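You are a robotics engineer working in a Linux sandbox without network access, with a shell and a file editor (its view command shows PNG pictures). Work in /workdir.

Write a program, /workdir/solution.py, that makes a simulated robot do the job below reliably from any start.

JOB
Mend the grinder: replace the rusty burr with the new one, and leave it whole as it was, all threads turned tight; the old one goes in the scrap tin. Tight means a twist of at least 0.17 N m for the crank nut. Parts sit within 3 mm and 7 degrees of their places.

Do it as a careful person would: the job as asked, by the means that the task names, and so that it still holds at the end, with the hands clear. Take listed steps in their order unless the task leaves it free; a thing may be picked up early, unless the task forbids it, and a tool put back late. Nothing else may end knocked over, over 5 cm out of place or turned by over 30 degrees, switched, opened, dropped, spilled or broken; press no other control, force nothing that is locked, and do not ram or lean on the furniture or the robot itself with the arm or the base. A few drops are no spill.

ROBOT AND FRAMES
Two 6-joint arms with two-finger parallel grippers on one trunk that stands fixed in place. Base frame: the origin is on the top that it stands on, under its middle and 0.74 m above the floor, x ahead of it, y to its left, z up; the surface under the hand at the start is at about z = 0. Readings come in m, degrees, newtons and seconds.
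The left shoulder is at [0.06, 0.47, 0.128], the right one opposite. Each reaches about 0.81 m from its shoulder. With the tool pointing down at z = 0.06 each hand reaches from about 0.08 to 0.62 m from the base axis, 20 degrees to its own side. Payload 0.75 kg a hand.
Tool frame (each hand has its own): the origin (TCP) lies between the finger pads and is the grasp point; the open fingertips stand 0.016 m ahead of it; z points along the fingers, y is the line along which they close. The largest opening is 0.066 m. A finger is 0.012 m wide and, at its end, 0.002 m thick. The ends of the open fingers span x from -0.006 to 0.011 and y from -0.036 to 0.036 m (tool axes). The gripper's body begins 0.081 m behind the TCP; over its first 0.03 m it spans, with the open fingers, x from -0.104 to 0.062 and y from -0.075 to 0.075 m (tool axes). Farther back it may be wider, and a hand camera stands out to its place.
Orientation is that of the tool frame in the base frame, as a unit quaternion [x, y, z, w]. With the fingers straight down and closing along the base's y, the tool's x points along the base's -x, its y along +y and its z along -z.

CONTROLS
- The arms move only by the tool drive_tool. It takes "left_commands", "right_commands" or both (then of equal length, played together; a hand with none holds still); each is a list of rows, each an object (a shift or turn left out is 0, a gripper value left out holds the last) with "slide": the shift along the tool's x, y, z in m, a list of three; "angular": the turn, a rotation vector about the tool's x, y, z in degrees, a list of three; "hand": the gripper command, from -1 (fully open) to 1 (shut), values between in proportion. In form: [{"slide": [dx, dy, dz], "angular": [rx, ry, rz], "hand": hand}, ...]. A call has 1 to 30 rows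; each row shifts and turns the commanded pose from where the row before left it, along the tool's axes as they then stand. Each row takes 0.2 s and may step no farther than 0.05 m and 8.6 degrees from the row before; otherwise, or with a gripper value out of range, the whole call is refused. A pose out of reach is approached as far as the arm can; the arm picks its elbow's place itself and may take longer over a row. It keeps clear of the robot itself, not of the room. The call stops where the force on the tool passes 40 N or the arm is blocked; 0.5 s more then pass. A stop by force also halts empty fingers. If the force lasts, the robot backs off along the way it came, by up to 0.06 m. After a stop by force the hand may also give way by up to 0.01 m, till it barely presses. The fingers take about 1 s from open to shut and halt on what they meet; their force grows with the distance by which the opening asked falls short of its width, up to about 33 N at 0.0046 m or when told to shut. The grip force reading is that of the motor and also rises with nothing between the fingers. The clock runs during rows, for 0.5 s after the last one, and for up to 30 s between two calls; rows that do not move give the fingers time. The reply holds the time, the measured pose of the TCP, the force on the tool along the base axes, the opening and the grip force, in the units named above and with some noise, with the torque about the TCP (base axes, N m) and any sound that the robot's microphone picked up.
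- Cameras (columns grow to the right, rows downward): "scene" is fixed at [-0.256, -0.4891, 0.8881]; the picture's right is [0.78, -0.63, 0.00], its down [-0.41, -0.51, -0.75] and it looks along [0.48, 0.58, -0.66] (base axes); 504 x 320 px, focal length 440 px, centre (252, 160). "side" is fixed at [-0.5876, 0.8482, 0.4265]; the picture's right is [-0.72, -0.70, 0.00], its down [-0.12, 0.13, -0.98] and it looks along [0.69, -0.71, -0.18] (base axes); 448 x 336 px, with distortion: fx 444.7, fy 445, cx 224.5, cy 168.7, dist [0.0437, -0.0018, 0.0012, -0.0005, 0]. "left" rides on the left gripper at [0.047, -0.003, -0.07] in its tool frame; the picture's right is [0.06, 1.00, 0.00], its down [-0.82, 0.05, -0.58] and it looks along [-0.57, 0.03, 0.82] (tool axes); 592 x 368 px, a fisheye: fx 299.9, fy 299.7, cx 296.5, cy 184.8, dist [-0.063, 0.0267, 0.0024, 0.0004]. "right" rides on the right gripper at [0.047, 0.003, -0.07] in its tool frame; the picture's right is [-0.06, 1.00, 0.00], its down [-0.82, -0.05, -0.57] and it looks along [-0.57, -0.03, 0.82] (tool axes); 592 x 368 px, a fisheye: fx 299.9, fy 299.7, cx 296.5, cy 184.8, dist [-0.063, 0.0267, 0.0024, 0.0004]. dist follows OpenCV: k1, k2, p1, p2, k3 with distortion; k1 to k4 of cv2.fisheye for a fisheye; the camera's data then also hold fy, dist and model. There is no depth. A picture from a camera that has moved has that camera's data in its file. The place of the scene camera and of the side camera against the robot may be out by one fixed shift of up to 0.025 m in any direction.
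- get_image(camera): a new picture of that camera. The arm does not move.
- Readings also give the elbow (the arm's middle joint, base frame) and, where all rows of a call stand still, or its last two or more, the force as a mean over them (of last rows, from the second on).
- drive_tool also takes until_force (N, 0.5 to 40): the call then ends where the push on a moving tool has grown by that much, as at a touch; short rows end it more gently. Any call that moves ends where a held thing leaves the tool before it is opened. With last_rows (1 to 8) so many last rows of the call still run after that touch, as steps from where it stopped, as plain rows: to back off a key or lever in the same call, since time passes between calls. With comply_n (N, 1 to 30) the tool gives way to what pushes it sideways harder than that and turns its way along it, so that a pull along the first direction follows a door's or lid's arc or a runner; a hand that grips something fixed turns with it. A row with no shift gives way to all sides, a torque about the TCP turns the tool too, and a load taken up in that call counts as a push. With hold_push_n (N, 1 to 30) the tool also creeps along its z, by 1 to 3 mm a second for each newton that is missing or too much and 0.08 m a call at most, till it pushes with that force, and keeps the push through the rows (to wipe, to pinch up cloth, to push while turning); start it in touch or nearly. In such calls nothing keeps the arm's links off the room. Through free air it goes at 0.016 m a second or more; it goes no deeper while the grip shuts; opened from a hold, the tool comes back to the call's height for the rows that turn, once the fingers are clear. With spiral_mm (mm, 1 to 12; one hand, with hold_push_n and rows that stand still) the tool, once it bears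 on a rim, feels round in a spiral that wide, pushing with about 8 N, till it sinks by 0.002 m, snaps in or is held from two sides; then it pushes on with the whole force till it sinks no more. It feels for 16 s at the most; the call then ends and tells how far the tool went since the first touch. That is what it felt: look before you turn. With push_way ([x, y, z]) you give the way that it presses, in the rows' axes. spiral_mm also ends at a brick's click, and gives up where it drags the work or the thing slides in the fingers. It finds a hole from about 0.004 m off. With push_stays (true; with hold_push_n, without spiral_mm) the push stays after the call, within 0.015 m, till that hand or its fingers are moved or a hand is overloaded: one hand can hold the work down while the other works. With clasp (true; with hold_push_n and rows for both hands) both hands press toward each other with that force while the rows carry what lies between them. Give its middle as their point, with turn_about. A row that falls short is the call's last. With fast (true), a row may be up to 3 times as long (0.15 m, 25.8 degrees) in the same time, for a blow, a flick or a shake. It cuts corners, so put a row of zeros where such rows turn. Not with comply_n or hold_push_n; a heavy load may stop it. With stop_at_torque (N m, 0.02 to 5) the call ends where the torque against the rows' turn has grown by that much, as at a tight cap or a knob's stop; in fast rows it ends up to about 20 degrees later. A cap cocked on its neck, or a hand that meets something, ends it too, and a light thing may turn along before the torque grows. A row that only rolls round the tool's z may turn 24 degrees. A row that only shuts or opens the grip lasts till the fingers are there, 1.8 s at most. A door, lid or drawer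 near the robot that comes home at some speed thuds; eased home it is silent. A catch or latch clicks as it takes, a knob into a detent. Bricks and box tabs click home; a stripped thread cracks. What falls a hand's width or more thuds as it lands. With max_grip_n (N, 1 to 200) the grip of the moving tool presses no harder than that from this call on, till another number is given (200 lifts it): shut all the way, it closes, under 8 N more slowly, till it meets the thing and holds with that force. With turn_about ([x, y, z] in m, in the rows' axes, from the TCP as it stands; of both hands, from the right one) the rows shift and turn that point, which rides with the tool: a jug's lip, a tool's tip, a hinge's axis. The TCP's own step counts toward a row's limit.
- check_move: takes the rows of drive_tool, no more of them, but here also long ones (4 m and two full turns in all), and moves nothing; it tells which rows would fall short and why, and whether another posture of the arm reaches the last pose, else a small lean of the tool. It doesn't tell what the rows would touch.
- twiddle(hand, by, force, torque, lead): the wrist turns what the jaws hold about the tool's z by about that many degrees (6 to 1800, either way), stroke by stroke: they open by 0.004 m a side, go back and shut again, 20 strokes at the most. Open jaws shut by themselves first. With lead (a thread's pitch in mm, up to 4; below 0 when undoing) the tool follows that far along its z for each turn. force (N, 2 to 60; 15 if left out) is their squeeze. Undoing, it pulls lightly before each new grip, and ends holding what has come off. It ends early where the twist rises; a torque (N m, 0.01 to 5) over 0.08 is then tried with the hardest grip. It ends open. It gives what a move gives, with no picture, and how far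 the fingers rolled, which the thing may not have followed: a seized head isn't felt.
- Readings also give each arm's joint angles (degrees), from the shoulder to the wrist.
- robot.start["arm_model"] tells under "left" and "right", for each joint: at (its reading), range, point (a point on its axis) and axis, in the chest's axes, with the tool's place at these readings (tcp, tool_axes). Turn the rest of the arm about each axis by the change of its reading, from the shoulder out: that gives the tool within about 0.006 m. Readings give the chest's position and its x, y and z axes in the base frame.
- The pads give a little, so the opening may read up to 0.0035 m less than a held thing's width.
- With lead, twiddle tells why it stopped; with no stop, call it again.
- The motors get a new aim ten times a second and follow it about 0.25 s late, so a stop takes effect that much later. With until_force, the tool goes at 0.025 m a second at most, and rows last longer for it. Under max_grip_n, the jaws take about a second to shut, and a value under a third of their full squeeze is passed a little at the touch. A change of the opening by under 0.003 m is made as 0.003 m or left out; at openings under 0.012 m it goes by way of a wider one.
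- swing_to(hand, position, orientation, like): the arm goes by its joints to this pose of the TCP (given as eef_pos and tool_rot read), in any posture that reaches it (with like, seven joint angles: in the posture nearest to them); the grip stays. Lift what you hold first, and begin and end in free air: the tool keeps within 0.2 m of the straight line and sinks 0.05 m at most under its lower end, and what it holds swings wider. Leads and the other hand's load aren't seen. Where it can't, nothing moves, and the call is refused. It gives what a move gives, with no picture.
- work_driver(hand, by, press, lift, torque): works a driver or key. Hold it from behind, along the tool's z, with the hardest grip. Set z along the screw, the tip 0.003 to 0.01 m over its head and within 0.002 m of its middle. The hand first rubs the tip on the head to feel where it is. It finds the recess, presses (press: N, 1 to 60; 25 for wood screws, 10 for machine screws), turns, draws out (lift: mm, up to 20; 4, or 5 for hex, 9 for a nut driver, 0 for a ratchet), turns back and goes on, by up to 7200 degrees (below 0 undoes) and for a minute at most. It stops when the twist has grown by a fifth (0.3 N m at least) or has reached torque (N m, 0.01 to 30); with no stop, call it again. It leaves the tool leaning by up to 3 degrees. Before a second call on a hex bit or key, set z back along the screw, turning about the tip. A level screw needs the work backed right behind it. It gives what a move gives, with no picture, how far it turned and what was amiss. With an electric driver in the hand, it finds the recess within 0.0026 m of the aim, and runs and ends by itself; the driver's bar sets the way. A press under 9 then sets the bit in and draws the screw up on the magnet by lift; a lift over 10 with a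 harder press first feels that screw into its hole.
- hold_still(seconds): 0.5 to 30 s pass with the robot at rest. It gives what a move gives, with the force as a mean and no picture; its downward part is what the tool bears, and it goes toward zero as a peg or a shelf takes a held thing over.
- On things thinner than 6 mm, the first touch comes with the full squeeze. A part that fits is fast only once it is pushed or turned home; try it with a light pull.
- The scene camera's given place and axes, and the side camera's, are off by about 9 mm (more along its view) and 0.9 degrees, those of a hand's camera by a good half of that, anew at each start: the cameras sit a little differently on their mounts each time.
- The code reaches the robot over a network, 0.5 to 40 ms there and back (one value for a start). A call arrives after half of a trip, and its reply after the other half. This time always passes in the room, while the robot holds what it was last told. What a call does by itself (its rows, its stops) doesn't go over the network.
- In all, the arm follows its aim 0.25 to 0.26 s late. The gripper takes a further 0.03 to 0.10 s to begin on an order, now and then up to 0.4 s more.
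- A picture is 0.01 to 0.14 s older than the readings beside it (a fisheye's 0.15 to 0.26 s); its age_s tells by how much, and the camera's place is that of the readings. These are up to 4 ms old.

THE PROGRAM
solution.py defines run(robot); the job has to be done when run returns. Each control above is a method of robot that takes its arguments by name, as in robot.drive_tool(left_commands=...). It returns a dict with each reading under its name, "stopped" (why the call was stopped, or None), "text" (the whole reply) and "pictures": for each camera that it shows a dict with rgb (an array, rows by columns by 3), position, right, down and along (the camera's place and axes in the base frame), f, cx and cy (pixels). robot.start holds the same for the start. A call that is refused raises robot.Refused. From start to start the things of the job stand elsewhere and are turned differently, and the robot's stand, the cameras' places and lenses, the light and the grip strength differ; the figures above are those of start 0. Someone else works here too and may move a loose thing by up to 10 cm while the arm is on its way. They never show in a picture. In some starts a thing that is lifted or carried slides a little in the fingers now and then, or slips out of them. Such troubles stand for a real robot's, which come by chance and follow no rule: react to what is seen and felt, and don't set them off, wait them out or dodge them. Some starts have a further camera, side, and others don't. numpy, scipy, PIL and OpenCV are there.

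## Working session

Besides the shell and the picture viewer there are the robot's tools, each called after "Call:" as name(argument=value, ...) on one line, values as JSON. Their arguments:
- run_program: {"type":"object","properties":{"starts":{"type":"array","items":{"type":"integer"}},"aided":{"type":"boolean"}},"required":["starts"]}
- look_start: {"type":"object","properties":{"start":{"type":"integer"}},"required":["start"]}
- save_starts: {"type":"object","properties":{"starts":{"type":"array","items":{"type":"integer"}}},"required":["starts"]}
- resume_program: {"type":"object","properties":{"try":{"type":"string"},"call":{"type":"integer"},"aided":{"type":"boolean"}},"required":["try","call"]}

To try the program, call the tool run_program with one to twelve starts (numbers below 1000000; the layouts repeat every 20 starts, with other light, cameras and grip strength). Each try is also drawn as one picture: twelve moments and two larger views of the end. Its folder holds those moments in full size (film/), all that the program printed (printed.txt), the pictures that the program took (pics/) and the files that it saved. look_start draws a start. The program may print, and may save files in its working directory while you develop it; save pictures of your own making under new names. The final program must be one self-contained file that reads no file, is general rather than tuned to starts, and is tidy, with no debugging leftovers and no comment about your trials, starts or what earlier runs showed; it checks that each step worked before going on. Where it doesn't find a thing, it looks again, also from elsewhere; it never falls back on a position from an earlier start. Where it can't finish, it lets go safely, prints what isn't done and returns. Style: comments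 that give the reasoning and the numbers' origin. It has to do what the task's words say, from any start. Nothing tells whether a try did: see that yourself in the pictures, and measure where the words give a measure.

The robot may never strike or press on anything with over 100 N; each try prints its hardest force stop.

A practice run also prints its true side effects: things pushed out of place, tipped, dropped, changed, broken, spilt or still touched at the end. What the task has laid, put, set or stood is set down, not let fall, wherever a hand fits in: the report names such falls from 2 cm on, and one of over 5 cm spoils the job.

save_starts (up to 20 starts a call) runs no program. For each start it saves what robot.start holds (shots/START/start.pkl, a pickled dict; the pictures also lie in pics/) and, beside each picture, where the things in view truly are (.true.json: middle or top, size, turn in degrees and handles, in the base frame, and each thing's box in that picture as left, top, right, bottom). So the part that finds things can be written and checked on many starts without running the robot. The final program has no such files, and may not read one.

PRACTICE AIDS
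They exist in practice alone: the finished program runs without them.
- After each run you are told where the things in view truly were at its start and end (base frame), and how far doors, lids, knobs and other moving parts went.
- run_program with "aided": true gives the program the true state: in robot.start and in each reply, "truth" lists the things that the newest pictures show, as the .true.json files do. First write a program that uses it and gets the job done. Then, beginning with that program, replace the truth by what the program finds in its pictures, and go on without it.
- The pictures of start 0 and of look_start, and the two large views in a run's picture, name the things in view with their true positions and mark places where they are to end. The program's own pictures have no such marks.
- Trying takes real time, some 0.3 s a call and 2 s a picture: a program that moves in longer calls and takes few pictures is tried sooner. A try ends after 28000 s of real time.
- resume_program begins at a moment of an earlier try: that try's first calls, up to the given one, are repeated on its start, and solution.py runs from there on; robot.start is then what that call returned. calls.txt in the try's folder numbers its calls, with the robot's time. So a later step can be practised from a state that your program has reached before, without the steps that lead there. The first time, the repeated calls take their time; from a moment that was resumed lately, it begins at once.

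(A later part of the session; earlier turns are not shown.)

View /workdir/v/a.png

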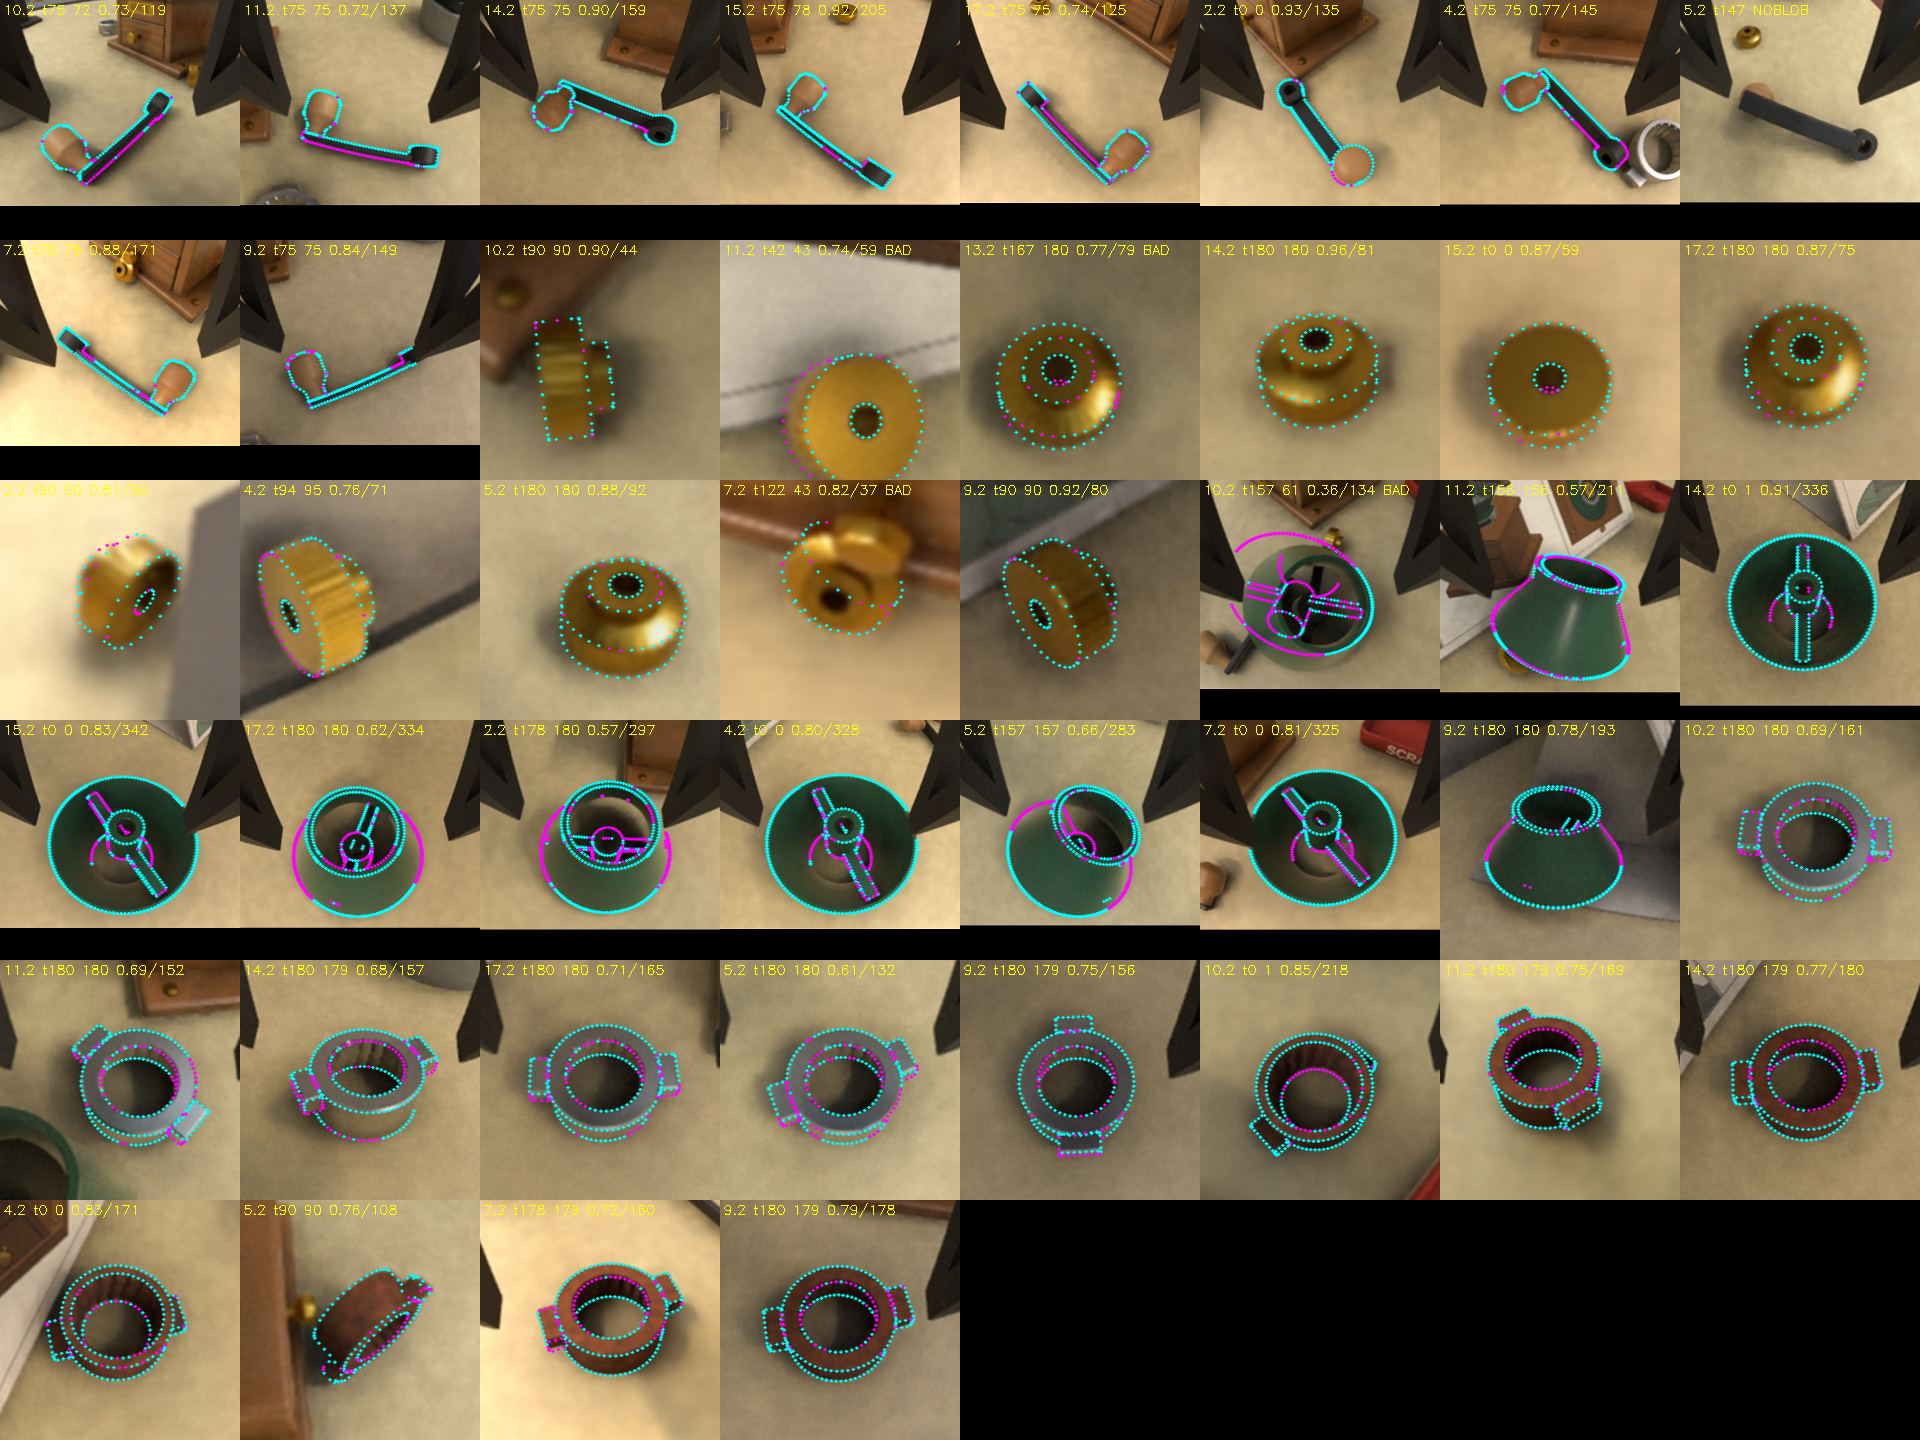

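```bash
cd /workdir; wc -l src/*.py; cat src/a_base.py src/b_vision.py
```

```text
   98 src/a_base.py
  296 src/b_vision.py
  166 src/c_model.py
  260 src/d_hand.py
  213 src/e_room.py
  312 src/f_scene.py
  413 src/g_job.py
 1758 total
import contextlib
import itertools
import math
from collections import namedtuple

import cv2
import numpy as np
from scipy.optimize import least_squares, nnls
from scipy.spatial.transform import Rotation

MM = 0.001
DEG = math.pi / 180
UP = np.array([0.0, 0.0, 1.0])


class Trouble(Exception):
    """The job cannot be finished; the message says why."""


class Setback(Trouble):
    """A step went wrong in a way that a fresh look and another try may mend."""


# ---------------------------------------------------------------- poses (4 x 4 matrices)

def rot(vector):
    return cv2.Rodrigues(np.asarray(vector, float))[0]


def rotvec(R):
    axis = np.array([R[2, 1] - R[1, 2], R[0, 2] - R[2, 0], R[1, 0] - R[0, 1]]) / 2
    sine, cosine = np.linalg.norm(axis), (np.trace(R) - 1) / 2
    if cosine < -0.9:
        return Rotation.from_matrix(R).as_rotvec()
    return axis if sine < 1e-9 else axis * math.atan2(sine, cosine) / sine


def pose(place=(0, 0, 0), R=None):
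    T = np.eye(4)
    T[:3, 3] = place
    if R is not None:
        T[:3, :3] = R
    return T


def upright(x, y, z, yaw=0.0):
    return pose((x, y, z), rot(yaw * UP))


def inv(T):
    return pose(-T[:3, :3].T @ T[:3, 3], T[:3, :3].T)


def apply(T, points):
    return np.asarray(points) @ T[:3, :3].T + T[:3, 3]


def gap(A, B):
    """Shift and turn, along the outer frame's axes, that take pose A to pose B."""
    return np.r_[B[:3, 3] - A[:3, 3], rotvec(B[:3, :3] @ A[:3, :3].T)]


def moved(T, step):
    return pose(T[:3, 3] + step[:3], rot(step[3:]) @ T[:3, :3])


def raised(T, height):
    return pose(height * UP) @ T


def yaw_of(T):
    return math.atan2(T[1, 0] - T[0, 1], T[0, 0] + T[1, 1])


def heading_of(tool):
    return math.atan2(-tool[0, 1], tool[1, 1])


def tilt_of(T):
    return math.acos(min(1.0, max(-1.0, T[2, 2])))


def wrap(angle, period=2 * math.pi):
    return (angle + period / 2) % period - period / 2


def way(angle):
    return np.array([math.cos(angle), math.sin(angle), 0.0])


def square_up(axes):
    u, _, v = np.linalg.svd(np.array(axes, float).T)
    return u @ v


def downward(heading, lean=0.0):
    """Fingers down, the hand camera looking toward heading, the fingers leaning that way."""
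    return rot(heading * UP) @ rot([0, -lean, 0]) @ np.diag([-1.0, 1.0, -1.0])


# ---------------------------------------------------------------- pictures

# Colour of each material as log(r/g), log(g/b) and log brightness, then their spreads, in a
# picture that is balanced on the table top.
COLOURS = {
    "table": ((0.12, 0.29, 5.10), (0.045, 0.07, 0.25)),
    "wood": ((0.41, 0.50, 4.60), (0.09, 0.13, 0.42)),
    "green": ((-0.50, 0.36, 3.75), (0.25, 0.18, 0.55)),
    "brass": ((0.33, 1.40, 4.30), (0.13, 0.40, 0.60)),
    "black": ((0.09, 0.10, 3.75), (0.09, 0.11, 0.42)),
    "red": ((1.35, 0.12, 4.20), (0.35, 0.18, 0.45)),
    "rust": ((0.49, 0.28, 3.95), (0.09, 0.09, 0.45)),
    "steel": ((0.06, 0.08, 5.00), (0.07, 0.09, 0.42)),
}


def sample(image, pixels):
    grid = np.asarray(pixels, np.float32).reshape(len(pixels), -1, 2)
    values = cv2.remap(image, grid[..., 0], grid[..., 1], cv2.INTER_LINEAR,
                       borderMode=cv2.BORDER_REPLICATE)
    return values.reshape(*np.shape(pixels)[:-1], *image.shape[2:])


class View:
    """One picture with its lens, and for each material how well each pixel matches it."""

    def __init__(self, picture):
        raw = np.asarray(picture["rgb"], np.float32)
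        self.height, self.width = raw.shape[:2]
        self.focal = np.array([picture["f"], picture.get("fy", picture["f"])])
        self.centre = np.array([picture["cx"], picture["cy"]])
        self.dist = np.asarray(picture.get("dist", np.zeros(5)), float)
        self.fisheye = picture.get("model") == "fisheye"
        self.T = pose(picture["position"],
                      square_up([picture["right"], picture["down"], picture["along"]]))
        self.rgb = cv2.GaussianBlur(raw, (0, 0), 0.6)
        logs = np.log(self.rgb + 8)
        colour = np.dstack([logs[..., 0] - logs[..., 1], logs[..., 1] - logs[..., 2],
                            np.log(self.rgb.mean(2) + 8)])
        table = np.float32(COLOURS["table"][0])
        on_table = (np.abs(colour - table) < (0.13, 0.14, 0.45)).all(2) & (raw.max(2) < 252)
        if on_table.mean() > 0.04:
            colour -= np.median(colour[on_table], 0) - table
        self.colour = colour
        like = {name: np.exp(-0.5 * (((colour - np.float32(mean)) / np.float32(spread)) ** 2)
                             .sum(2)) / np.float32(np.prod(spread))
                for name, (mean, spread) in COLOURS.items()}
        total = sum(like.values()) + 0.02
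        self.like = {name: value / total for name, value in like.items()}
        self.blurred = {name: cv2.GaussianBlur(like, (0, 0), 1.5) for name, like in self.like.items()}
        self.hidden = np.zeros(raw.shape[:2], np.uint8)

    def project(self, points):
        """Pixels of points given in the camera's frame."""
        X, k = np.asarray(points, float), self.dist
        if self.fisheye:
            r = np.hypot(X[..., 0], X[..., 1]) + 1e-12
            t = np.minimum(np.arctan2(r, X[..., 2]), 1.5)
            t2 = t * t
            bent = t * (1 + t2 * (k[0] + t2 * (k[1] + t2 * (k[2] + t2 * k[3]))))
            return X[..., :2] * (bent / r)[..., None] * self.focal + self.centre
        xy = X[..., :2] / np.maximum(X[..., 2:], 1e-3)
        r2 = np.minimum((xy ** 2).sum(-1, keepdims=True), 2)
        return xy * (1 + r2 * (k[0] + r2 * k[1])) * self.focal + self.centre

    def rays(self, pixels):
        """Unit rays in the camera's frame."""
        xy, k = (np.asarray(pixels, float) - self.centre) / self.focal, self.dist
        t = r = np.linalg.norm(xy, axis=-1, keepdims=True) + 1e-12
        for _ in range(6):
            t2 = t * t
            higher = t2 * (k[2] + t2 * k[3]) if self.fisheye else 0
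            t = r / (1 + t2 * (k[0] + t2 * (k[1] + higher)))
        if not self.fisheye:
            t = np.arctan(t)
        return np.concatenate([xy / r * np.sin(t), np.cos(t)], -1)

    def shows(self, pixels, margin=4):
        inside = ((pixels > margin) & (pixels < (self.width - 1 - margin,
                                                 self.height - 1 - margin))).all(-1)
        return inside & (sample(self.hidden, pixels) == 0)

    def match(self, stuff, points):
        """How much the picture looks like a material at points of the room, and which it shows."""
        pixels = self.project(apply(inv(self.T), points))
        shown = self.shows(pixels)
        return sample(self.like[stuff], pixels) * shown, shown


# ---------------------------------------------------------------- solids and their outlines

class Lathe:
    """A profile of (radius, height) points in mm, swept round an upright axis. rims are the
    points that make an edge. Those of a sharp solid show even against its own material."""

    def __init__(self, stuff, profile, rims=None, at=(0, 0), sharp=False):
        self.stuff, self.sharp, self.profile = stuff, sharp, np.array(profile, float) * MM
        self.rims = range(len(profile)) if rims is None else rims
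        self.at = np.array([*at, 0]) * MM
        self.centre = self.at + self.profile[:, 1].mean() * UP
        self.hull = self.at + np.array([r * way(a) + z * UP for r, z in self.profile
                                        for a in np.arange(0, 6.2, 0.4 if r > 0.015 else 1)])

    def hit(self, eye, rays):
        o, (dx, dy, dz) = eye - self.at, rays.T
        best = np.full(len(rays), np.inf)
        with np.errstate(divide="ignore", invalid="ignore"):
            for (r0, z0), (r1, z1) in zip(self.profile[:-1], self.profile[1:]):
                if z0 == z1:
                    t = (z0 - o[2]) / dz
                    r = np.hypot(o[0] + t * dx, o[1] + t * dy)
                    best = np.where((t > 0) & (t < best) & ((r - r0) * (r - r1) <= 0), t, best)
                    continue
                slope = (r1 - r0) / (z1 - z0)
                r = r0 + slope * (o[2] - z0)
                a = dx * dx + dy * dy - (slope * dz) ** 2
                b = o[0] * dx + o[1] * dy - r * slope * dz
                root = np.sqrt(b * b - a * (o[0] ** 2 + o[1] ** 2 - r * r))
                for t in ((-b - root) / a, (-b + root) / a):
                    z = o[2] + t * dz
                    best = np.where((t > 0) & (t < best) & ((z - z0) * (z - z1) <= 0), t, best)
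        return best

    def edges(self, eye, step):
        """Points and tangents of the rims, and of the flanks where the sight grazes them."""
        o, points, tangents = eye - self.at, [np.zeros((0, 3))], [np.zeros((0, 3))]
        for r, z in self.profile[list(self.rims)]:
            a = np.linspace(0, 2 * np.pi, max(16, int(2 * np.pi * r / step)), endpoint=False)
            points.append(np.c_[r * np.cos(a), r * np.sin(a), np.full(len(a), z)])
            tangents.append(np.c_[-np.sin(a), np.cos(a), 0 * a])
        for (r0, z0), (r1, z1) in zip(self.profile[:-1], self.profile[1:]):
            if abs(z1 - z0) < 2 * MM:
                continue
            graze = (r0 + (r1 - r0) / (z1 - z0) * (o[2] - z0)) / (math.hypot(*o[:2]) + 1e-9)
            if abs(graze) > 0.98:
                continue
            count = max(1, int(abs(z1 - z0) / step))
            for side in (-1, 1):
                out = way(math.atan2(o[1], o[0]) + side * math.acos(graze))
                a, b = r0 * out + z0 * UP, r1 * out + z1 * UP
                points.append(a + np.outer((np.arange(count) + 0.5) / count, b - a))
                tangents.append(np.tile((b - a) / np.linalg.norm(b - a), (count, 1)))
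        return np.vstack(points) + self.at, np.vstack(tangents)


class Box:
    """A block between the given x, y and z limits in mm."""

    def __init__(self, stuff, x, y, z, sharp=False):
        self.stuff, self.sharp = stuff, sharp
        self.low, self.high = np.array([x, y, z], float).T * MM
        self.centre = (self.low + self.high) / 2
        self.hull = np.stack(np.meshgrid(*[np.linspace(a, b, 2 + int((b - a) / 0.02)) for a, b
                                           in zip(self.low, self.high)]), -1).reshape(-1, 3)

    def hit(self, eye, rays):
        with np.errstate(divide="ignore", invalid="ignore"):
            a, b = (self.low - eye) / rays, (self.high - eye) / rays
        near, far = np.minimum(a, b).max(1), np.maximum(a, b).min(1)
        return np.where((near <= far) & (near > 0), near, np.inf)

    def edges(self, eye, step):
        points, tangents = [], []
        for i, j, k in ((0, 1, 2), (1, 2, 0), (2, 0, 1)):
            length = self.high[i] - self.low[i]
            count = int(length / step)
            for a in (self.low, self.high):
                for b in (self.low, self.high):
                    line = np.zeros((count, 3))
                    line[:, i] = self.low[i] + (np.arange(count) + 0.5) / max(count, 1) * length
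                    line[:, j], line[:, k] = a[j], b[k]
                    points.append(line)
                    tangents.append(np.tile(np.eye(3)[i], (count, 1)))
        return np.vstack(points), np.vstack(tangents)


def cast(items, rays):
    """Depth and index (-1: none) of the first of the (solid, pose) items that each ray meets."""
    depths = np.array([solid.hit(inv(T)[:3, 3], rays @ T[:3, :3]) for solid, T in items])
    first = depths.min(0)
    return first, np.where(np.isfinite(first), depths.argmin(0), -1)


# Edge points in the camera's frame, their pixels, outward normals and the material within.
Outline = namedtuple("Outline", "points pixels normals stuff")


def normals_of(view, points, tangents):
    pixels = view.project(points)
    along = view.project(points + 1e-4 * tangents) - pixels
    along /= np.linalg.norm(along, axis=1, keepdims=True) + 1e-12
    return pixels, np.c_[along[:, 1], -along[:, 0]]


def outline(view, solids, T, others=(), spacing=5):
    """Visible edges of solids at pose T where the material changes; others may hide them."""
    eye = inv(T)[:3, 3]
    step = spacing * np.linalg.norm(eye - solids[0].centre) / view.focal[0]
    found = [solid.edges(eye, step) for solid in solids]
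    owner = np.concatenate([np.full(len(points), i) for i, (points, _) in enumerate(found)])
    points = apply(T, np.vstack([points for points, _ in found]))
    pixels, normals = normals_of(view, points, np.vstack([t for _, t in found]) @ T[:3, :3].T)
    keep = view.shows(pixels)
    if not keep.any():
        return Outline(*[np.zeros((0, n)) for n in (3, 2, 2)], np.zeros(0, str))
    owner, points, pixels, normals = owner[keep], points[keep], pixels[keep], normals[keep]
    items = [(solid, T) for solid in solids] + list(others)
    depth, index = cast(items, view.rays(np.vstack([pixels, pixels + normals, pixels - normals])))
    depth, (_, ahead, behind) = depth[:len(pixels)], np.split(index, 3)
    flip = (ahead == owner) & (behind != owner)
    normals[flip] *= -1
    inner, outer = np.where(flip, ahead, behind), np.where(flip, behind, ahead)
    stuff = np.array([solid.stuff for solid, _ in items] + ["none"])
    covered = np.linalg.norm(points, axis=1) - depth
    border = ((covered < 4 * MM) & (inner == owner) & (stuff[inner] != stuff[outer])
              & (stuff[inner] != "mirror"))
    keep = border | (covered < MM) & np.array([solid.sharp for solid in solids])[owner]
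    return Outline(points[keep], pixels[keep], normals[keep],
                   np.where(border, stuff[inner], "any")[keep])


# ---------------------------------------------------------------- fitting outlines to a picture

def find_edges(view, edge, reach):
    """How far along each normal the material ends (pixels), and how sure that is (0 to 1)."""
    s = np.arange(-reach - 2, reach + 2.01, 0.5)
    across = np.c_[-edge.normals[:, 1], edge.normals[:, 0]]
    grid = (edge.pixels[:, None, None] + s[None, :, None, None] * edge.normals[:, None, None]
            + np.array([-1, 0, 1])[None, None, :, None] * across[:, None, None])
    rgb = sample(view.rgb, grid).mean(2)
    like = np.zeros(rgb.shape[:2])
    for stuff in set(edge.stuff):
        mine = edge.stuff == stuff
        like[mine] = -s / 8 if stuff == "any" else sample(view.like[stuff], grid[mine]).mean(2)
    change = np.linalg.norm(rgb[:, 2:] - rgb[:, :-2], axis=2)[:, 2:-2]
    inner, s = change[:, 1:-1], s[4:-4]
    contrast = inner / (rgb.mean(2)[:, 4:-4] + 20)
    score = (((inner >= change[:, :-2]) & (inner > change[:, 2:]))
             * np.clip(like[:, :-8] - like[:, 8:], 0, 1) * np.minimum(contrast / 0.12, 1)
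             * (1 + 0.3 * np.minimum(contrast, 1)) * (1 - 0.3 * (s / reach) ** 2))
    rows, best = np.arange(len(score)), score.argmax(1)
    a, b, c = (change[rows, best + i] for i in range(3))
    score = score[rows, best]
    return (s[best] + np.clip(0.25 * (a - c) / np.minimum(a - 2 * b + c, -1e-6), -0.5, 0.5),
            np.minimum(score / 0.5, 1) * (score > 0.12))


def best_shift(view, edge, reach):
    """The shift in pixels that lays an outline best over its materials, and how well it lies."""
    steps = np.linspace(-reach, reach, 2 * int(reach / 2.5) + 1) * (reach >= 2.5)
    shifts = np.stack(np.meshgrid(steps, steps), -1).reshape(-1, 2)
    total = np.zeros(len(shifts))
    for stuff in set(edge.stuff) - {"any"}:
        mine = np.flatnonzero(edge.stuff == stuff)
        some, like = mine[::max(1, len(mine) // 60)], view.blurred[stuff]
        at, out = edge.pixels[some][:, None] + shifts, 3 * edge.normals[some][:, None]
        total += len(mine) ** 0.5 * (sample(like, at - out) - sample(like, at + out)).mean(0)
    return shifts[total.argmax()], total.max()


# A fitted pose, its information matrix (shift and turn of the frame that was fitted), the share of
# the outline that the picture bears out, and the number of such points.
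Fit = namedtuple("Fit", "T info share count")
NO_FIT = Fit(np.eye(4), np.zeros((6, 6)), 0.0, 0)


def fit(view, outline_at, guess, spread, about, shift=0, reaches=(9, 6, 4, 3, 2, 2)):
    """Moves a pose (in the camera's frame) till its outline lies on the picture's edges.

    spread is how far the guess is trusted, as shifts and turns of the frame "about" that rides
    on the thing; with shift, the outline is first sought that many pixels round the guess.
    """
    start = T = guess @ about
    prior = np.diag(1 / np.square(spread))
    for reach in ([None] if shift else []) + list(reaches):
        edge = outline_at(T @ inv(about))
        if len(edge.pixels) < 12:
            return NO_FIT
        slope = np.stack([((view.project(edge.points + 1e-5 * axis) - edge.pixels)
                           * edge.normals).sum(1) / 1e-5 for axis in T[:3, :3].T], 1)
        J = np.c_[slope, np.cross(apply(inv(T), edge.points), slope)]
        if reach is None:
            off, sure, reach = edge.normals @ best_shift(view, edge, shift)[0], 1.0, 1000
        else:
            off, sure = find_edges(view, edge, reach)
        back, step = gap(np.eye(4), inv(T) @ start), np.zeros(6)
        for _ in range(5):
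            # Neighbouring points share their errors, so each counts as good to one pixel.
            weight = sure / (1 + ((off - J @ step) / max(0.5, reach / 4)) ** 2)
            info = J.T @ (J * weight[:, None])
            step = np.linalg.solve(info + prior, J.T @ (weight * off) + prior @ back)
        T = T @ moved(np.eye(4), step)
    good = (sure > 0) & (np.abs(off - J @ step) < 1.2)
    return Fit(T @ inv(about), info, good.mean(), int(good.sum()))
```

```bash
cd /workdir; cat src/c_model.py src/d_hand.py
```

```text
# ---------------------------------------------------------------- the things of the job

class Thing:
    """Something to be found in pictures. Its solids are in mm, measured in close pictures; those
    of the grinder's parts are given as they sit in the whole grinder, crank toward -y.

    blob is a disc or ring that it shows from above: material, centre, inner and outer radius.
    It looks the same after a turn by period (0: any turn). rests are the ways it can lie on a
    table, as a tilt about y after a turn about z, in degrees.
    """

    def __init__(self, name, solids, blob, period=2 * math.pi, rests=((0, 0),)):
        self.name, self.solids, self.period, self.stuff = name, solids, period, blob[0]
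        self.anchor, self.radii = np.array(blob[1]) * MM, np.array(blob[2:]) * MM
        self.rests = [rot([0, tilt * DEG, 0]) @ rot(turn * DEG * UP) for tilt, turn in rests]
        self.hull = np.vstack([solid.hull for solid in solids])
        self.foot = self.hull[:, 2].min()
        self.middle = pose((self.hull.min(0) + self.hull.max(0)) / 2)
        self.T, self.seen = None, False

    def points(self, T=None):
        return apply(self.T if T is None else T, self.hull)

    def centre(self, T=None):
        return ((self.T if T is None else T) @ self.middle)[:3, 3]

    def lying(self, place, R):
        """The pose with the turn R whose middle is over place and whose lowest point is at it."""
        T = pose(place, R) @ inv(self.middle)
        return raised(T, place[2] - self.points(T)[:, 2].min())


class Part(Thing):
    """A thing that is carried: the pads take it at the height pad on its axis, where it is width
    wide. On the way to its seat it has to enter something at each of the heights in gates.
    grips lists the hand's turn and lean against it, each with a measure of how awkward it is."""

    def __init__(self, name, solids, blob, period, rests, pad, width, gates, grips):
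        super().__init__(name, solids, blob, period, rests)
        self.pad, self.width = pad * MM, width * MM
        self.gates = [gate * MM for gate in gates]
        self.grips = [(self.grip(turn * DEG, lean * DEG), cost) for turn, lean, cost in grips]
        self.clear = max(self.gates[0], SHAFT_TIP - self.foot if width > 30 else 0)
        self.opening = min(OPEN, self.width + 0.024)
        self.hand_shape = hand_points(self.opening)

    def grip(self, turn, lean):
        """The tool's pose in the part's frame. A leaning hand has the part mid-pad; an upright
        one has it on the wrist's axis, so that it can be turned."""
        R = downward(turn, lean)
        return pose(self.pad * UP - R @ (PAD if lean else PAD * UP), R)


OPEN = 0.066
PAD = np.array([4, 0, 14]) * MM
SHAFT_TIP = 194 * MM
TIN_FLOOR = 4 * MM


def body():
    """Bare steel only mirrors what is round it, so it hides things but gives no outline."""
    return Thing("grinder", [
        Box("wood", (-60.2, 60.2), (-60.2, 60.2), (88.8, 97)),
        Box("wood", (-54.5, 54.5), (-54.5, 54.5), (10, 88.8)),
        Box("wood", (-61.2, 61.2), (-77, 77), (0, 10)),
        Box("mirror", (-72, -54), (-7, 7), (27, 41)),
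        Lathe("black", [(31.9, 97), (31.9, 107.5), (26, 107.5)], rims=[0, 1]),
        Lathe("mirror", [(5, 97), (5, 180), (3, 180), (3, 194), (0, 194)], rims=[]),
    ], ("green", (0, 0, 150), 24, 48))


def tin():
    return Thing("scrap tin", [Box("red", (-63, 63), (-53, 53), (0, 25))],
                 ("red", (0, 0, 15), 0, 58), math.pi)


def nut():
    return Part("crank nut", [
        Lathe("brass", [(3.2, 181), (7, 181), (7, 186), (12.5, 186), (12.5, 195), (3.2, 195),
                        (3.2, 181)], rims=[0, 1, 3, 4, 5], sharp=True),
    ], ("brass", (0, 0, 190), 4, 12), 0, [(0, 0), (43, 0), (90, 0), (180, 0)],
        pad=185.5, width=23.8, gates=[13], grips=[(turn, 0, 0) for turn in range(0, 360, 15)])


def crank():
    return Part("crank", [
        Lathe("black", [(4, 169), (10.9, 169), (10.9, 181), (4, 181)], rims=[1, 2]),
        Box("black", (-6.9, 6.9), (-89, 0), (169.5, 174)),
        Lathe("wood", [(7, 174), (7, 181.1), (12.9, 189), (12.9, 203.9), (10.6, 207.5), (7, 209),
                       (0, 209)], rims=range(6), at=(0, -82.2)),
    ], ("wood", (0, -82.2, 197), 0, 12), 2 * math.pi,
        [(tilt, 0) for tilt in (0, 75, -75, 132, -132)],
        pad=175, width=21.5, gates=[25, 11], grips=[(-90, 12, 0), (90, 12, 0)])


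def hopper():
    return Part("hopper", [
        Lathe("green", [(25.5, 107), (29.1, 107), (29.1, 119.5), (50.3, 151), (50.3, 152),
                        (47.7, 152), (25.5, 118), (25.5, 107)], rims=[0, 1, 3, 4], sharp=True),
        Lathe("green", [(5, 138), (10.9, 138), (10.9, 169), (5, 169)], rims=[1, 2], sharp=True),
        Box("green", (-4, 4), (-44, 44), (142, 147), sharp=True),
    ], ("green", (0, 0, 145), 20, 46), math.pi, [(0, 0), (64, 0), (157, 0), (180, 0)],
        pad=153, width=21.5, gates=[56, 42, 12], grips=[(-90, 12, 0), (90, 12, 0)])


def burr(name, face, wall):
    """A ring with two ears. The new one's faces look grey, while its walls mirror the table."""
    ears = [Box(face, (-8.4, 8.4), y, (97, 106), sharp=True) for y in ((24, 32.1), (-32.1, -24))]
    return Part(name, [
        Lathe(face, [(24.9, 118.3), (24.9, 119), (20.6, 119)], rims=[1, 2], sharp=True),
        Lathe(face, [(16.6, 97), (24.9, 97), (24.9, 97.7)], rims=[0, 1], sharp=True),
        Lathe(wall, [(24.9, 97.7), (24.9, 118.3)], rims=[]),
        Lathe(wall, [(20.6, 119), (16.6, 97)], rims=[]),
    ] + ears, (face, (0, 0, 108), 17, 25), math.pi,
        [(0, 0), (90, -30), (90, 0), (90, 30), (180, 0)],
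        pad=114.3, width=49.5, gates=[11],
        grips=[(ear + turn, lean, (turn / 60) ** 2 + (lean > 12) / 2) for ear in (-90, 90)
               for turn in range(-60, 61, 15) for lean in (12, 24)])


def hand_points(width):
    """Points on the underside of the fingers, their rail, the camera and the motor's box."""
    half = width / MM / 2
    blocks = [((0, 10), (half, half + 3), 16), ((-8, 14), (half, half + 10), -6),
              ((-18, 18), (half, half + 20), -28), ((-27, 20), (half, half + 32), -52),
              ((-28, 28), (0, 80), -72), ((40, 66), (0, 22), -58), ((-104, -50), (0, 45), -94),
              ((-50, 62), (0, 45), -100)]
    points = np.vstack([Box("black", x, y, (z, z)).hull for x, y, z in blocks])
    return np.unique(np.vstack([points, points * (1, -1, 1)]), axis=0)


def finger_edges(width):
    """Three straight outline edges of each finger, as (side, from, to) in the tool frame."""
    for side in (-1, 1):
        near, far = (np.array([x * MM, side * width / 2, 16 * MM]) for x in (9.6, -0.8))
        yield side, far + 55 * MM * np.array([-0.37, side * 0.10, -1]), far
        yield side, far, near
        yield side, near, near + 22 * MM * np.array([0.20, side * 0.43, -1])


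def finger_outline(view, width, T):
    points, tangents = [], []
    for side, a, b in finger_edges(width):
        share = np.linspace(0.12, 0.88, max(8, int(np.linalg.norm(b - a) / (1.5 * MM))))
        points.append(a + np.outer(share, b - a))
        tangents.append(np.tile(side * (b - a), (len(share), 1)))
    points = apply(T, np.vstack(points))
    pixels, normals = normals_of(view, points, np.vstack(tangents) @ T[:3, :3].T)
    keep = view.shows(pixels)
    return Outline(points[keep], pixels[keep], normals[keep], np.full(keep.sum(), "black"))


def hide_fingers(view, width, T):
    """Marks the pixels that the fingers and their carriers cover."""
    for side in (-1, 1):
        corners = np.array([(-27, 7, -54), (-0.8, 0, 16), (9.6, 0, 16), (13.6, 8.6, -4),
                            (17, 30, -20), (18, 70, -22), (-27, 90, -54)]) * (MM, side * MM, MM)
        corners[:, 1] += side * width / 2
        rim = np.vstack([np.linspace(a, b, 10) for a, b in zip(corners, np.roll(corners, -1, 0))])
        shape = [np.round(view.project(apply(T, rim))).astype(np.int32)]
        cv2.fillPoly(view.hidden, shape, 1)
        cv2.polylines(view.hidden, shape, True, 1, 7)
    view.hidden[view.rays(np.dstack(np.meshgrid(np.arange(view.width), np.arange(view.height))))
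                [..., 2] < 0.47] = 1


# ---------------------------------------------------------------- one arm and its camera

JOINTS = [0, 1, 3, 4, 5, 6]
# Friction lets each joint stand anywhere within this band round its command (measured by
# running the joints slowly to and fro).
PLAY = np.array([0.72, 1.45, 1.2, 0.35, 0.5, 0.65]) * DEG
# From arm_model: the wrist lies this far behind the TCP, and two links of about equal length
# join it to the shoulder. At REACH the elbow is still bent by 15 degrees.
WRIST, LINK, REACH = 0.2, 0.303, 0.601


class Hand:
    """An arm. Its poses are true ones: the readings plus joint offsets found by its camera."""

    def __init__(self, robot, side):
        self.robot, self.side = robot, side
        model, chest = robot.start["arm_model"][side], np.array(robot.start["chest position"])
        self.tool = pose(np.array(model["tcp"]) + chest, square_up(model["tool_axes"]))
        self.points, axes = np.array(model["point"])[JOINTS] + chest, np.array(model["axis"])[JOINTS]
        # The arms mirror each other. Here the last joint of both counts the way a nut is undone.
        self.signs = np.r_[np.ones(5), -np.sign(axes[5] @ self.tool[:3, 2])]
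        self.axes = axes * (self.signs / np.linalg.norm(axes, axis=1))[:, None]
        self.at = np.radians(model["at"])[JOINTS] * self.signs
        self.shoulder = self.points[1]
        self.offset, self.sag = np.zeros(6), np.zeros(6)
        self.load = self.held = self.squeezed = None
        self.read(robot.start)
        view = View(robot.start["pictures"][side])
        self.eye = inv(self.T) @ view.T
        self.eye_known = self.find_fingers(view)
        self.reset_command()

    def fk(self, q):
        """Tool pose and Jacobian at joint angles q."""
        T, axes, points = np.eye(4), [], []
        for axis, point, angle in zip(self.axes, self.points, q - self.at):
            axes.append(T[:3, :3] @ axis)
            points.append(apply(T, point))
            R = rot(axis * angle)
            T = T @ pose(point - R @ point, R)
        T, axes = T @ self.tool, np.array(axes)
        return T, np.vstack([np.cross(axes, T[:3, 3] - np.array(points)).T, axes.T])

    def ik(self, T, q):
        """Joint readings near q that bring the tool truly to T, or None."""
        q = q + self.offset
        for _ in range(40):
            now, J = self.fk(q)
            error = gap(now, T)
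            if np.abs(error).max() < 5e-6:
                return q - self.offset
            step = np.linalg.solve(J.T @ J + 1e-6 * np.eye(6), J.T @ error)
            q = q + step * min(1, 0.4 / np.abs(step).max())
            q[2] = max(q[2], 3 * DEG)
        return None

    @property
    def T(self):
        return self.fk(self.q + self.offset)[0]

    def bearing(self, place):
        return math.atan2(place[1] - self.shoulder[1], place[0] - self.shoulder[0])

    def roll_at(self, T):
        """The last joint's angle with the tool at T."""
        return wrap(heading_of(T) - self.bearing(T[:3, 3]))

    def links(self, T):
        """Wrist and elbow with the tool at T."""
        wrist = T[:3, 3] - WRIST * T[:3, 2]
        out = wrist - self.shoulder
        over = UP - out * out[2] / (out @ out)
        rise = math.sqrt(max(0.0, LINK ** 2 - out @ out / 4))
        return wrist, self.shoulder + out / 2 + rise * over / np.linalg.norm(over)

    def strain(self, T):
        """0 for an easy posture, rising to about 1 at a joint's limit, and infinite beyond."""
        wrist, elbow = self.links(T)
        span, roll = np.linalg.norm(wrist - self.shoulder), abs(self.roll_at(T))
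        bend = math.acos(np.clip((wrist - elbow) @ T[:3, 2] / LINK, -1, 1))
        if (span > REACH or math.hypot(*(wrist - self.shoulder)[:2]) < 0.16 or roll > 160 * DEG
                or bend > 123 * DEG):
            return math.inf
        return (max(0.0, span - 0.54) / (REACH - 0.54)) ** 2 + 0.5 * (roll / math.pi) ** 2

    def headroom(self, T):
        """How far the tool can rise from T."""
        out = self.links(T)[0] - self.shoulder
        return min(math.sqrt(max(0.0, REACH ** 2 - out[:2] @ out[:2])) - out[2], 0.38 - T[2, 3])

    def between(self, A, B, share):
        """A pose on the way from A to B that turns the way the last joint's range allows."""
        turn = (self.bearing(B[:3, 3]) + self.roll_at(B)) - (self.bearing(A[:3, 3]) + self.roll_at(A))
        tilt = rotvec(rot(-turn * UP) @ B[:3, :3] @ A[:3, :3].T)
        return pose(A[:3, 3] + share * (B[:3, 3] - A[:3, 3]),
                    rot(share * turn * UP) @ rot(share * tilt) @ A[:3, :3])

    def read(self, reply):
        side = self.side
        told = pose(reply[side + "_eef_pos"],
                    Rotation.from_quat(reply[side + "_tool_rot"]).as_matrix())
        q = np.radians(reply[side + "_joint angles"])[JOINTS] * self.signs
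        # Angles come in steps of 0.1 degree, the place in steps of 0.1 mm: blend the two.
        T, J = self.fk(q)
        weight = np.repeat([1 / 1e-4, 1 / 1.2e-3], 3)
        A = J * weight[:, None]
        self.q = q + np.linalg.solve(A.T @ A + np.eye(6) / 8e-4 ** 2, A.T @ (gap(T, told) * weight))
        self.width = reply[side + "_gripper_width"]
        self.force = np.array(reply[side + "_wrist_force"])
        self.twist = reply[side + "_ft_torque"][2]
        return reply

    def reset_command(self):
        """Rows count from the commanded pose, which no reading tells. A swing of no length sets
        it to where the arm stands; where that is refused, it is near there anyway."""
        self.command, T = self.q.copy(), self.fk(self.q)[0]
        with contextlib.suppress(self.robot.Refused):
            self.read(self.robot.swing_to(
                hand=self.side, position=T[:3, 3].tolist(),
                orientation=Rotation.from_matrix(T[:3, :3]).as_quat().tolist(),
                like=np.insert(self.q * self.signs / DEG, 2, 0).tolist()))

    def rows(self, commands):
        """The rows from joint command to joint command, cut where they would be too long."""
        last = self.command
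        for q in commands:
            step = gap(np.eye(4), inv(self.fk(last)[0]) @ self.fk(q)[0])
            rolls = np.array_equal(q[:5], last[:5])
            count = math.ceil(max(1, np.linalg.norm(step[:3]) / 0.045,
                                  np.linalg.norm(step[3:]) / ((20 if rolls else 8) * DEG)))
            poses = [self.fk(between)[0] for between in np.linspace(last, q, count + 1)]
            for before, after in zip(poses, poses[1:]):
                step = gap(np.eye(4), inv(before) @ after)
                yield {"slide": step[:3].tolist(), "angular": (step[3:] / DEG).tolist()}
            last = q

    def send(self, commands, rest=0, **options):
        """Drives through joint commands and stands still for rest rows. Tells if it was stopped."""
        rows, stopped = list(self.rows(commands)) + [{}] * rest, None
        while rows and not stopped:
            call, rows = {self.side + "_commands": rows[:30]}, rows[30:]
            stopped = self.read(self.robot.drive_tool(**call, **options))["stopped"]
        self.command = commands[-1].copy()
        if stopped:
            self.reset_command()
        if self.load and (abs(self.width - self.squeezed) > 5 * MM
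                          or "left the tool" in (stopped or "")):
            part = self.load
            self.let_go(part.opening)
            raise Setback(f"the {part.name} slipped out of the fingers")
        if stopped and not (options and "torque" in stopped):
            raise Setback(f"the {self.side} arm {stopped}")
        return bool(stopped)

    def follow(self, path, touching=False):
        """Runs through joint readings, leading each joint by half its play the way it turns.
        What a joint still trails by in free air is its sag under the load."""
        for piece in np.array_split(np.array(path), math.ceil(len(path) / 27)):
            start, last, command = self.q, self.q, self.command
            sense, commands = np.zeros(6), []
            for q in piece:
                turns = np.abs(q - last) > 0.1 * DEG
                sense = np.where(turns, np.sign(q - last), sense)
                command = np.where(turns, q + self.sag + 0.85 * sense * PLAY / 2, command)
                last = np.where(turns, q, last)
                commands.append(command)
            self.send(commands, rest=1)
            slid = (sense != 0) & (np.abs(self.q - start) > 0.3 * DEG) & (not touching)
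            lag = self.command - self.q - 0.85 * sense * PLAY / 2
            self.sag += slid * 0.5 * (lag - self.sag)

    def line(self, *poses, step=0.015, touching=False):
        """Moves the tool in straight lines through poses, by step or 6 degrees a row at most."""
        start, q, path = self.T, self.q, []
        for T in poses:
            turn = np.linalg.norm(gap(start, self.between(start, T, 0.25))[3:]) * 4
            count = max(1, math.ceil(np.linalg.norm(T[:3, 3] - start[:3, 3]) / step),
                        math.ceil(turn / (6 * DEG)))
            for i in range(1, count + 1):
                q = self.ik(self.between(start, T, i / count), q)
                if q is None:
                    raise Setback(f"the {self.side} arm cannot reach {np.round(T[:3, 3], 3)}")
                path.append(q)
            start = T
        self.follow(path, touching)

    def settle(self, T, within=0.5 * MM, tries=8):
        """Creeps onto T, by choice with the joints that friction already lets slide that way.
        Joints that stick and slip cannot make the smallest steps, so each try asks for less."""
        weight = np.array([1, 1, 0.5, 0.08, 0.08, 0.08])
        for _ in range(tries):
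            now, J = self.fk(self.q + self.offset)
            error = gap(now, T)
            if (math.hypot(*error[:2]) < within and abs(error[2]) < 3 * within
                    and np.linalg.norm(error[3:]) < max(0.8 * DEG, within / 0.06)):
                return True
            within *= 1.2
            A, lag = J * weight[:, None], self.command - self.q - self.sag
            lever = np.linalg.norm(A, axis=0)
            slack = np.maximum(0, 0.4 - np.r_[lag / PLAY, -lag / PLAY])
            cost = np.diag(np.tile(lever, 2) * (0.12 + 0.7 * slack))
            both = nnls(np.vstack([np.c_[A, -A], cost]), np.r_[error * weight, np.zeros(12)])[0]
            step = both[:6] - both[6:]
            jump = np.sign(step) * np.maximum(0, 0.275 * PLAY - np.sign(step) * lag)
            step = np.clip((np.abs(step) * lever > 0.2 * MM) * (step + jump), -2 * DEG, 2 * DEG)
            self.send([self.command + step])
        return False

    def roll(self, to, step=20 * DEG, **options):
        """Turns the last joint alone; tells whether a stop ended that early."""
        angles = np.linspace(self.command[5], to, 2 + int(abs(to - self.command[5]) / step))
        return self.send([np.r_[self.command[:5], angle] for angle in angles[1:]], 2, **options)

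    def relax(self):
        """Takes the push off, so that nothing springs when the fingers open."""
        self.send([self.q + self.sag])

    def jaws(self, width):
        rows = [{"hand": float(np.clip(1 - 2 * width / OPEN, -1, 1))}]
        self.read(self.robot.drive_tool(**{self.side + "_commands": rows}))

    def take(self, part):
        self.jaws(0)
        if abs(self.width - part.width) > 3 * MM:
            raise Setback(f"the fingers did not close on the {part.name}")
        self.load, self.held, self.squeezed = part, inv(self.T) @ part.T, self.width

    def let_go(self, width):
        if self.load:
            self.load.T, self.load.seen, self.load = self.T @ self.held, False, None
        self.jaws(width)

    def look(self):
        """A picture taken at rest, with the camera's true place and the fingers masked out."""
        self.read(self.robot.hold_still(seconds=0.5))
        view = View(self.robot.get_image(camera=self.side)["pictures"][self.side])
        view.T = self.T @ self.eye
        if not self.eye_known and self.width > OPEN - MM:
            self.eye_known = self.find_fingers(view)
            view.T = self.T @ self.eye
        hide_fingers(view, self.width, inv(self.eye))
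        return view

    def find_fingers(self, view):
        """Finds how the camera sits on the hand, from the open fingers' outline."""
        guess = inv(self.eye)
        edge = finger_outline(view, self.width, guess)
        steps = np.arange(-22, 23, 2.0) * MM
        shifts = np.stack(np.meshgrid(steps, steps, steps), -1).reshape(-1, 3)
        black = cv2.GaussianBlur(view.like["black"], (0, 0), 3)
        at, out = view.project(edge.points[::3, None] + shifts), 5 * edge.normals[::3, None]
        best = shifts[(sample(black, at - out) - sample(black, at + out)).mean(0).argmax()]
        found = fit(view, lambda T: finger_outline(view, self.width, T), pose(best) @ guess,
                    [5 * MM] * 3 + [0.35 * DEG, 0.15 * DEG, 0.35 * DEG], pose(PAD))
        say("fingers", self.side, found.share, mmdeg(gap(self.eye, inv(found.T))))  #D
        if found.share > 0.8:
            self.eye = inv(found.T)
        return found.share > 0.8
```

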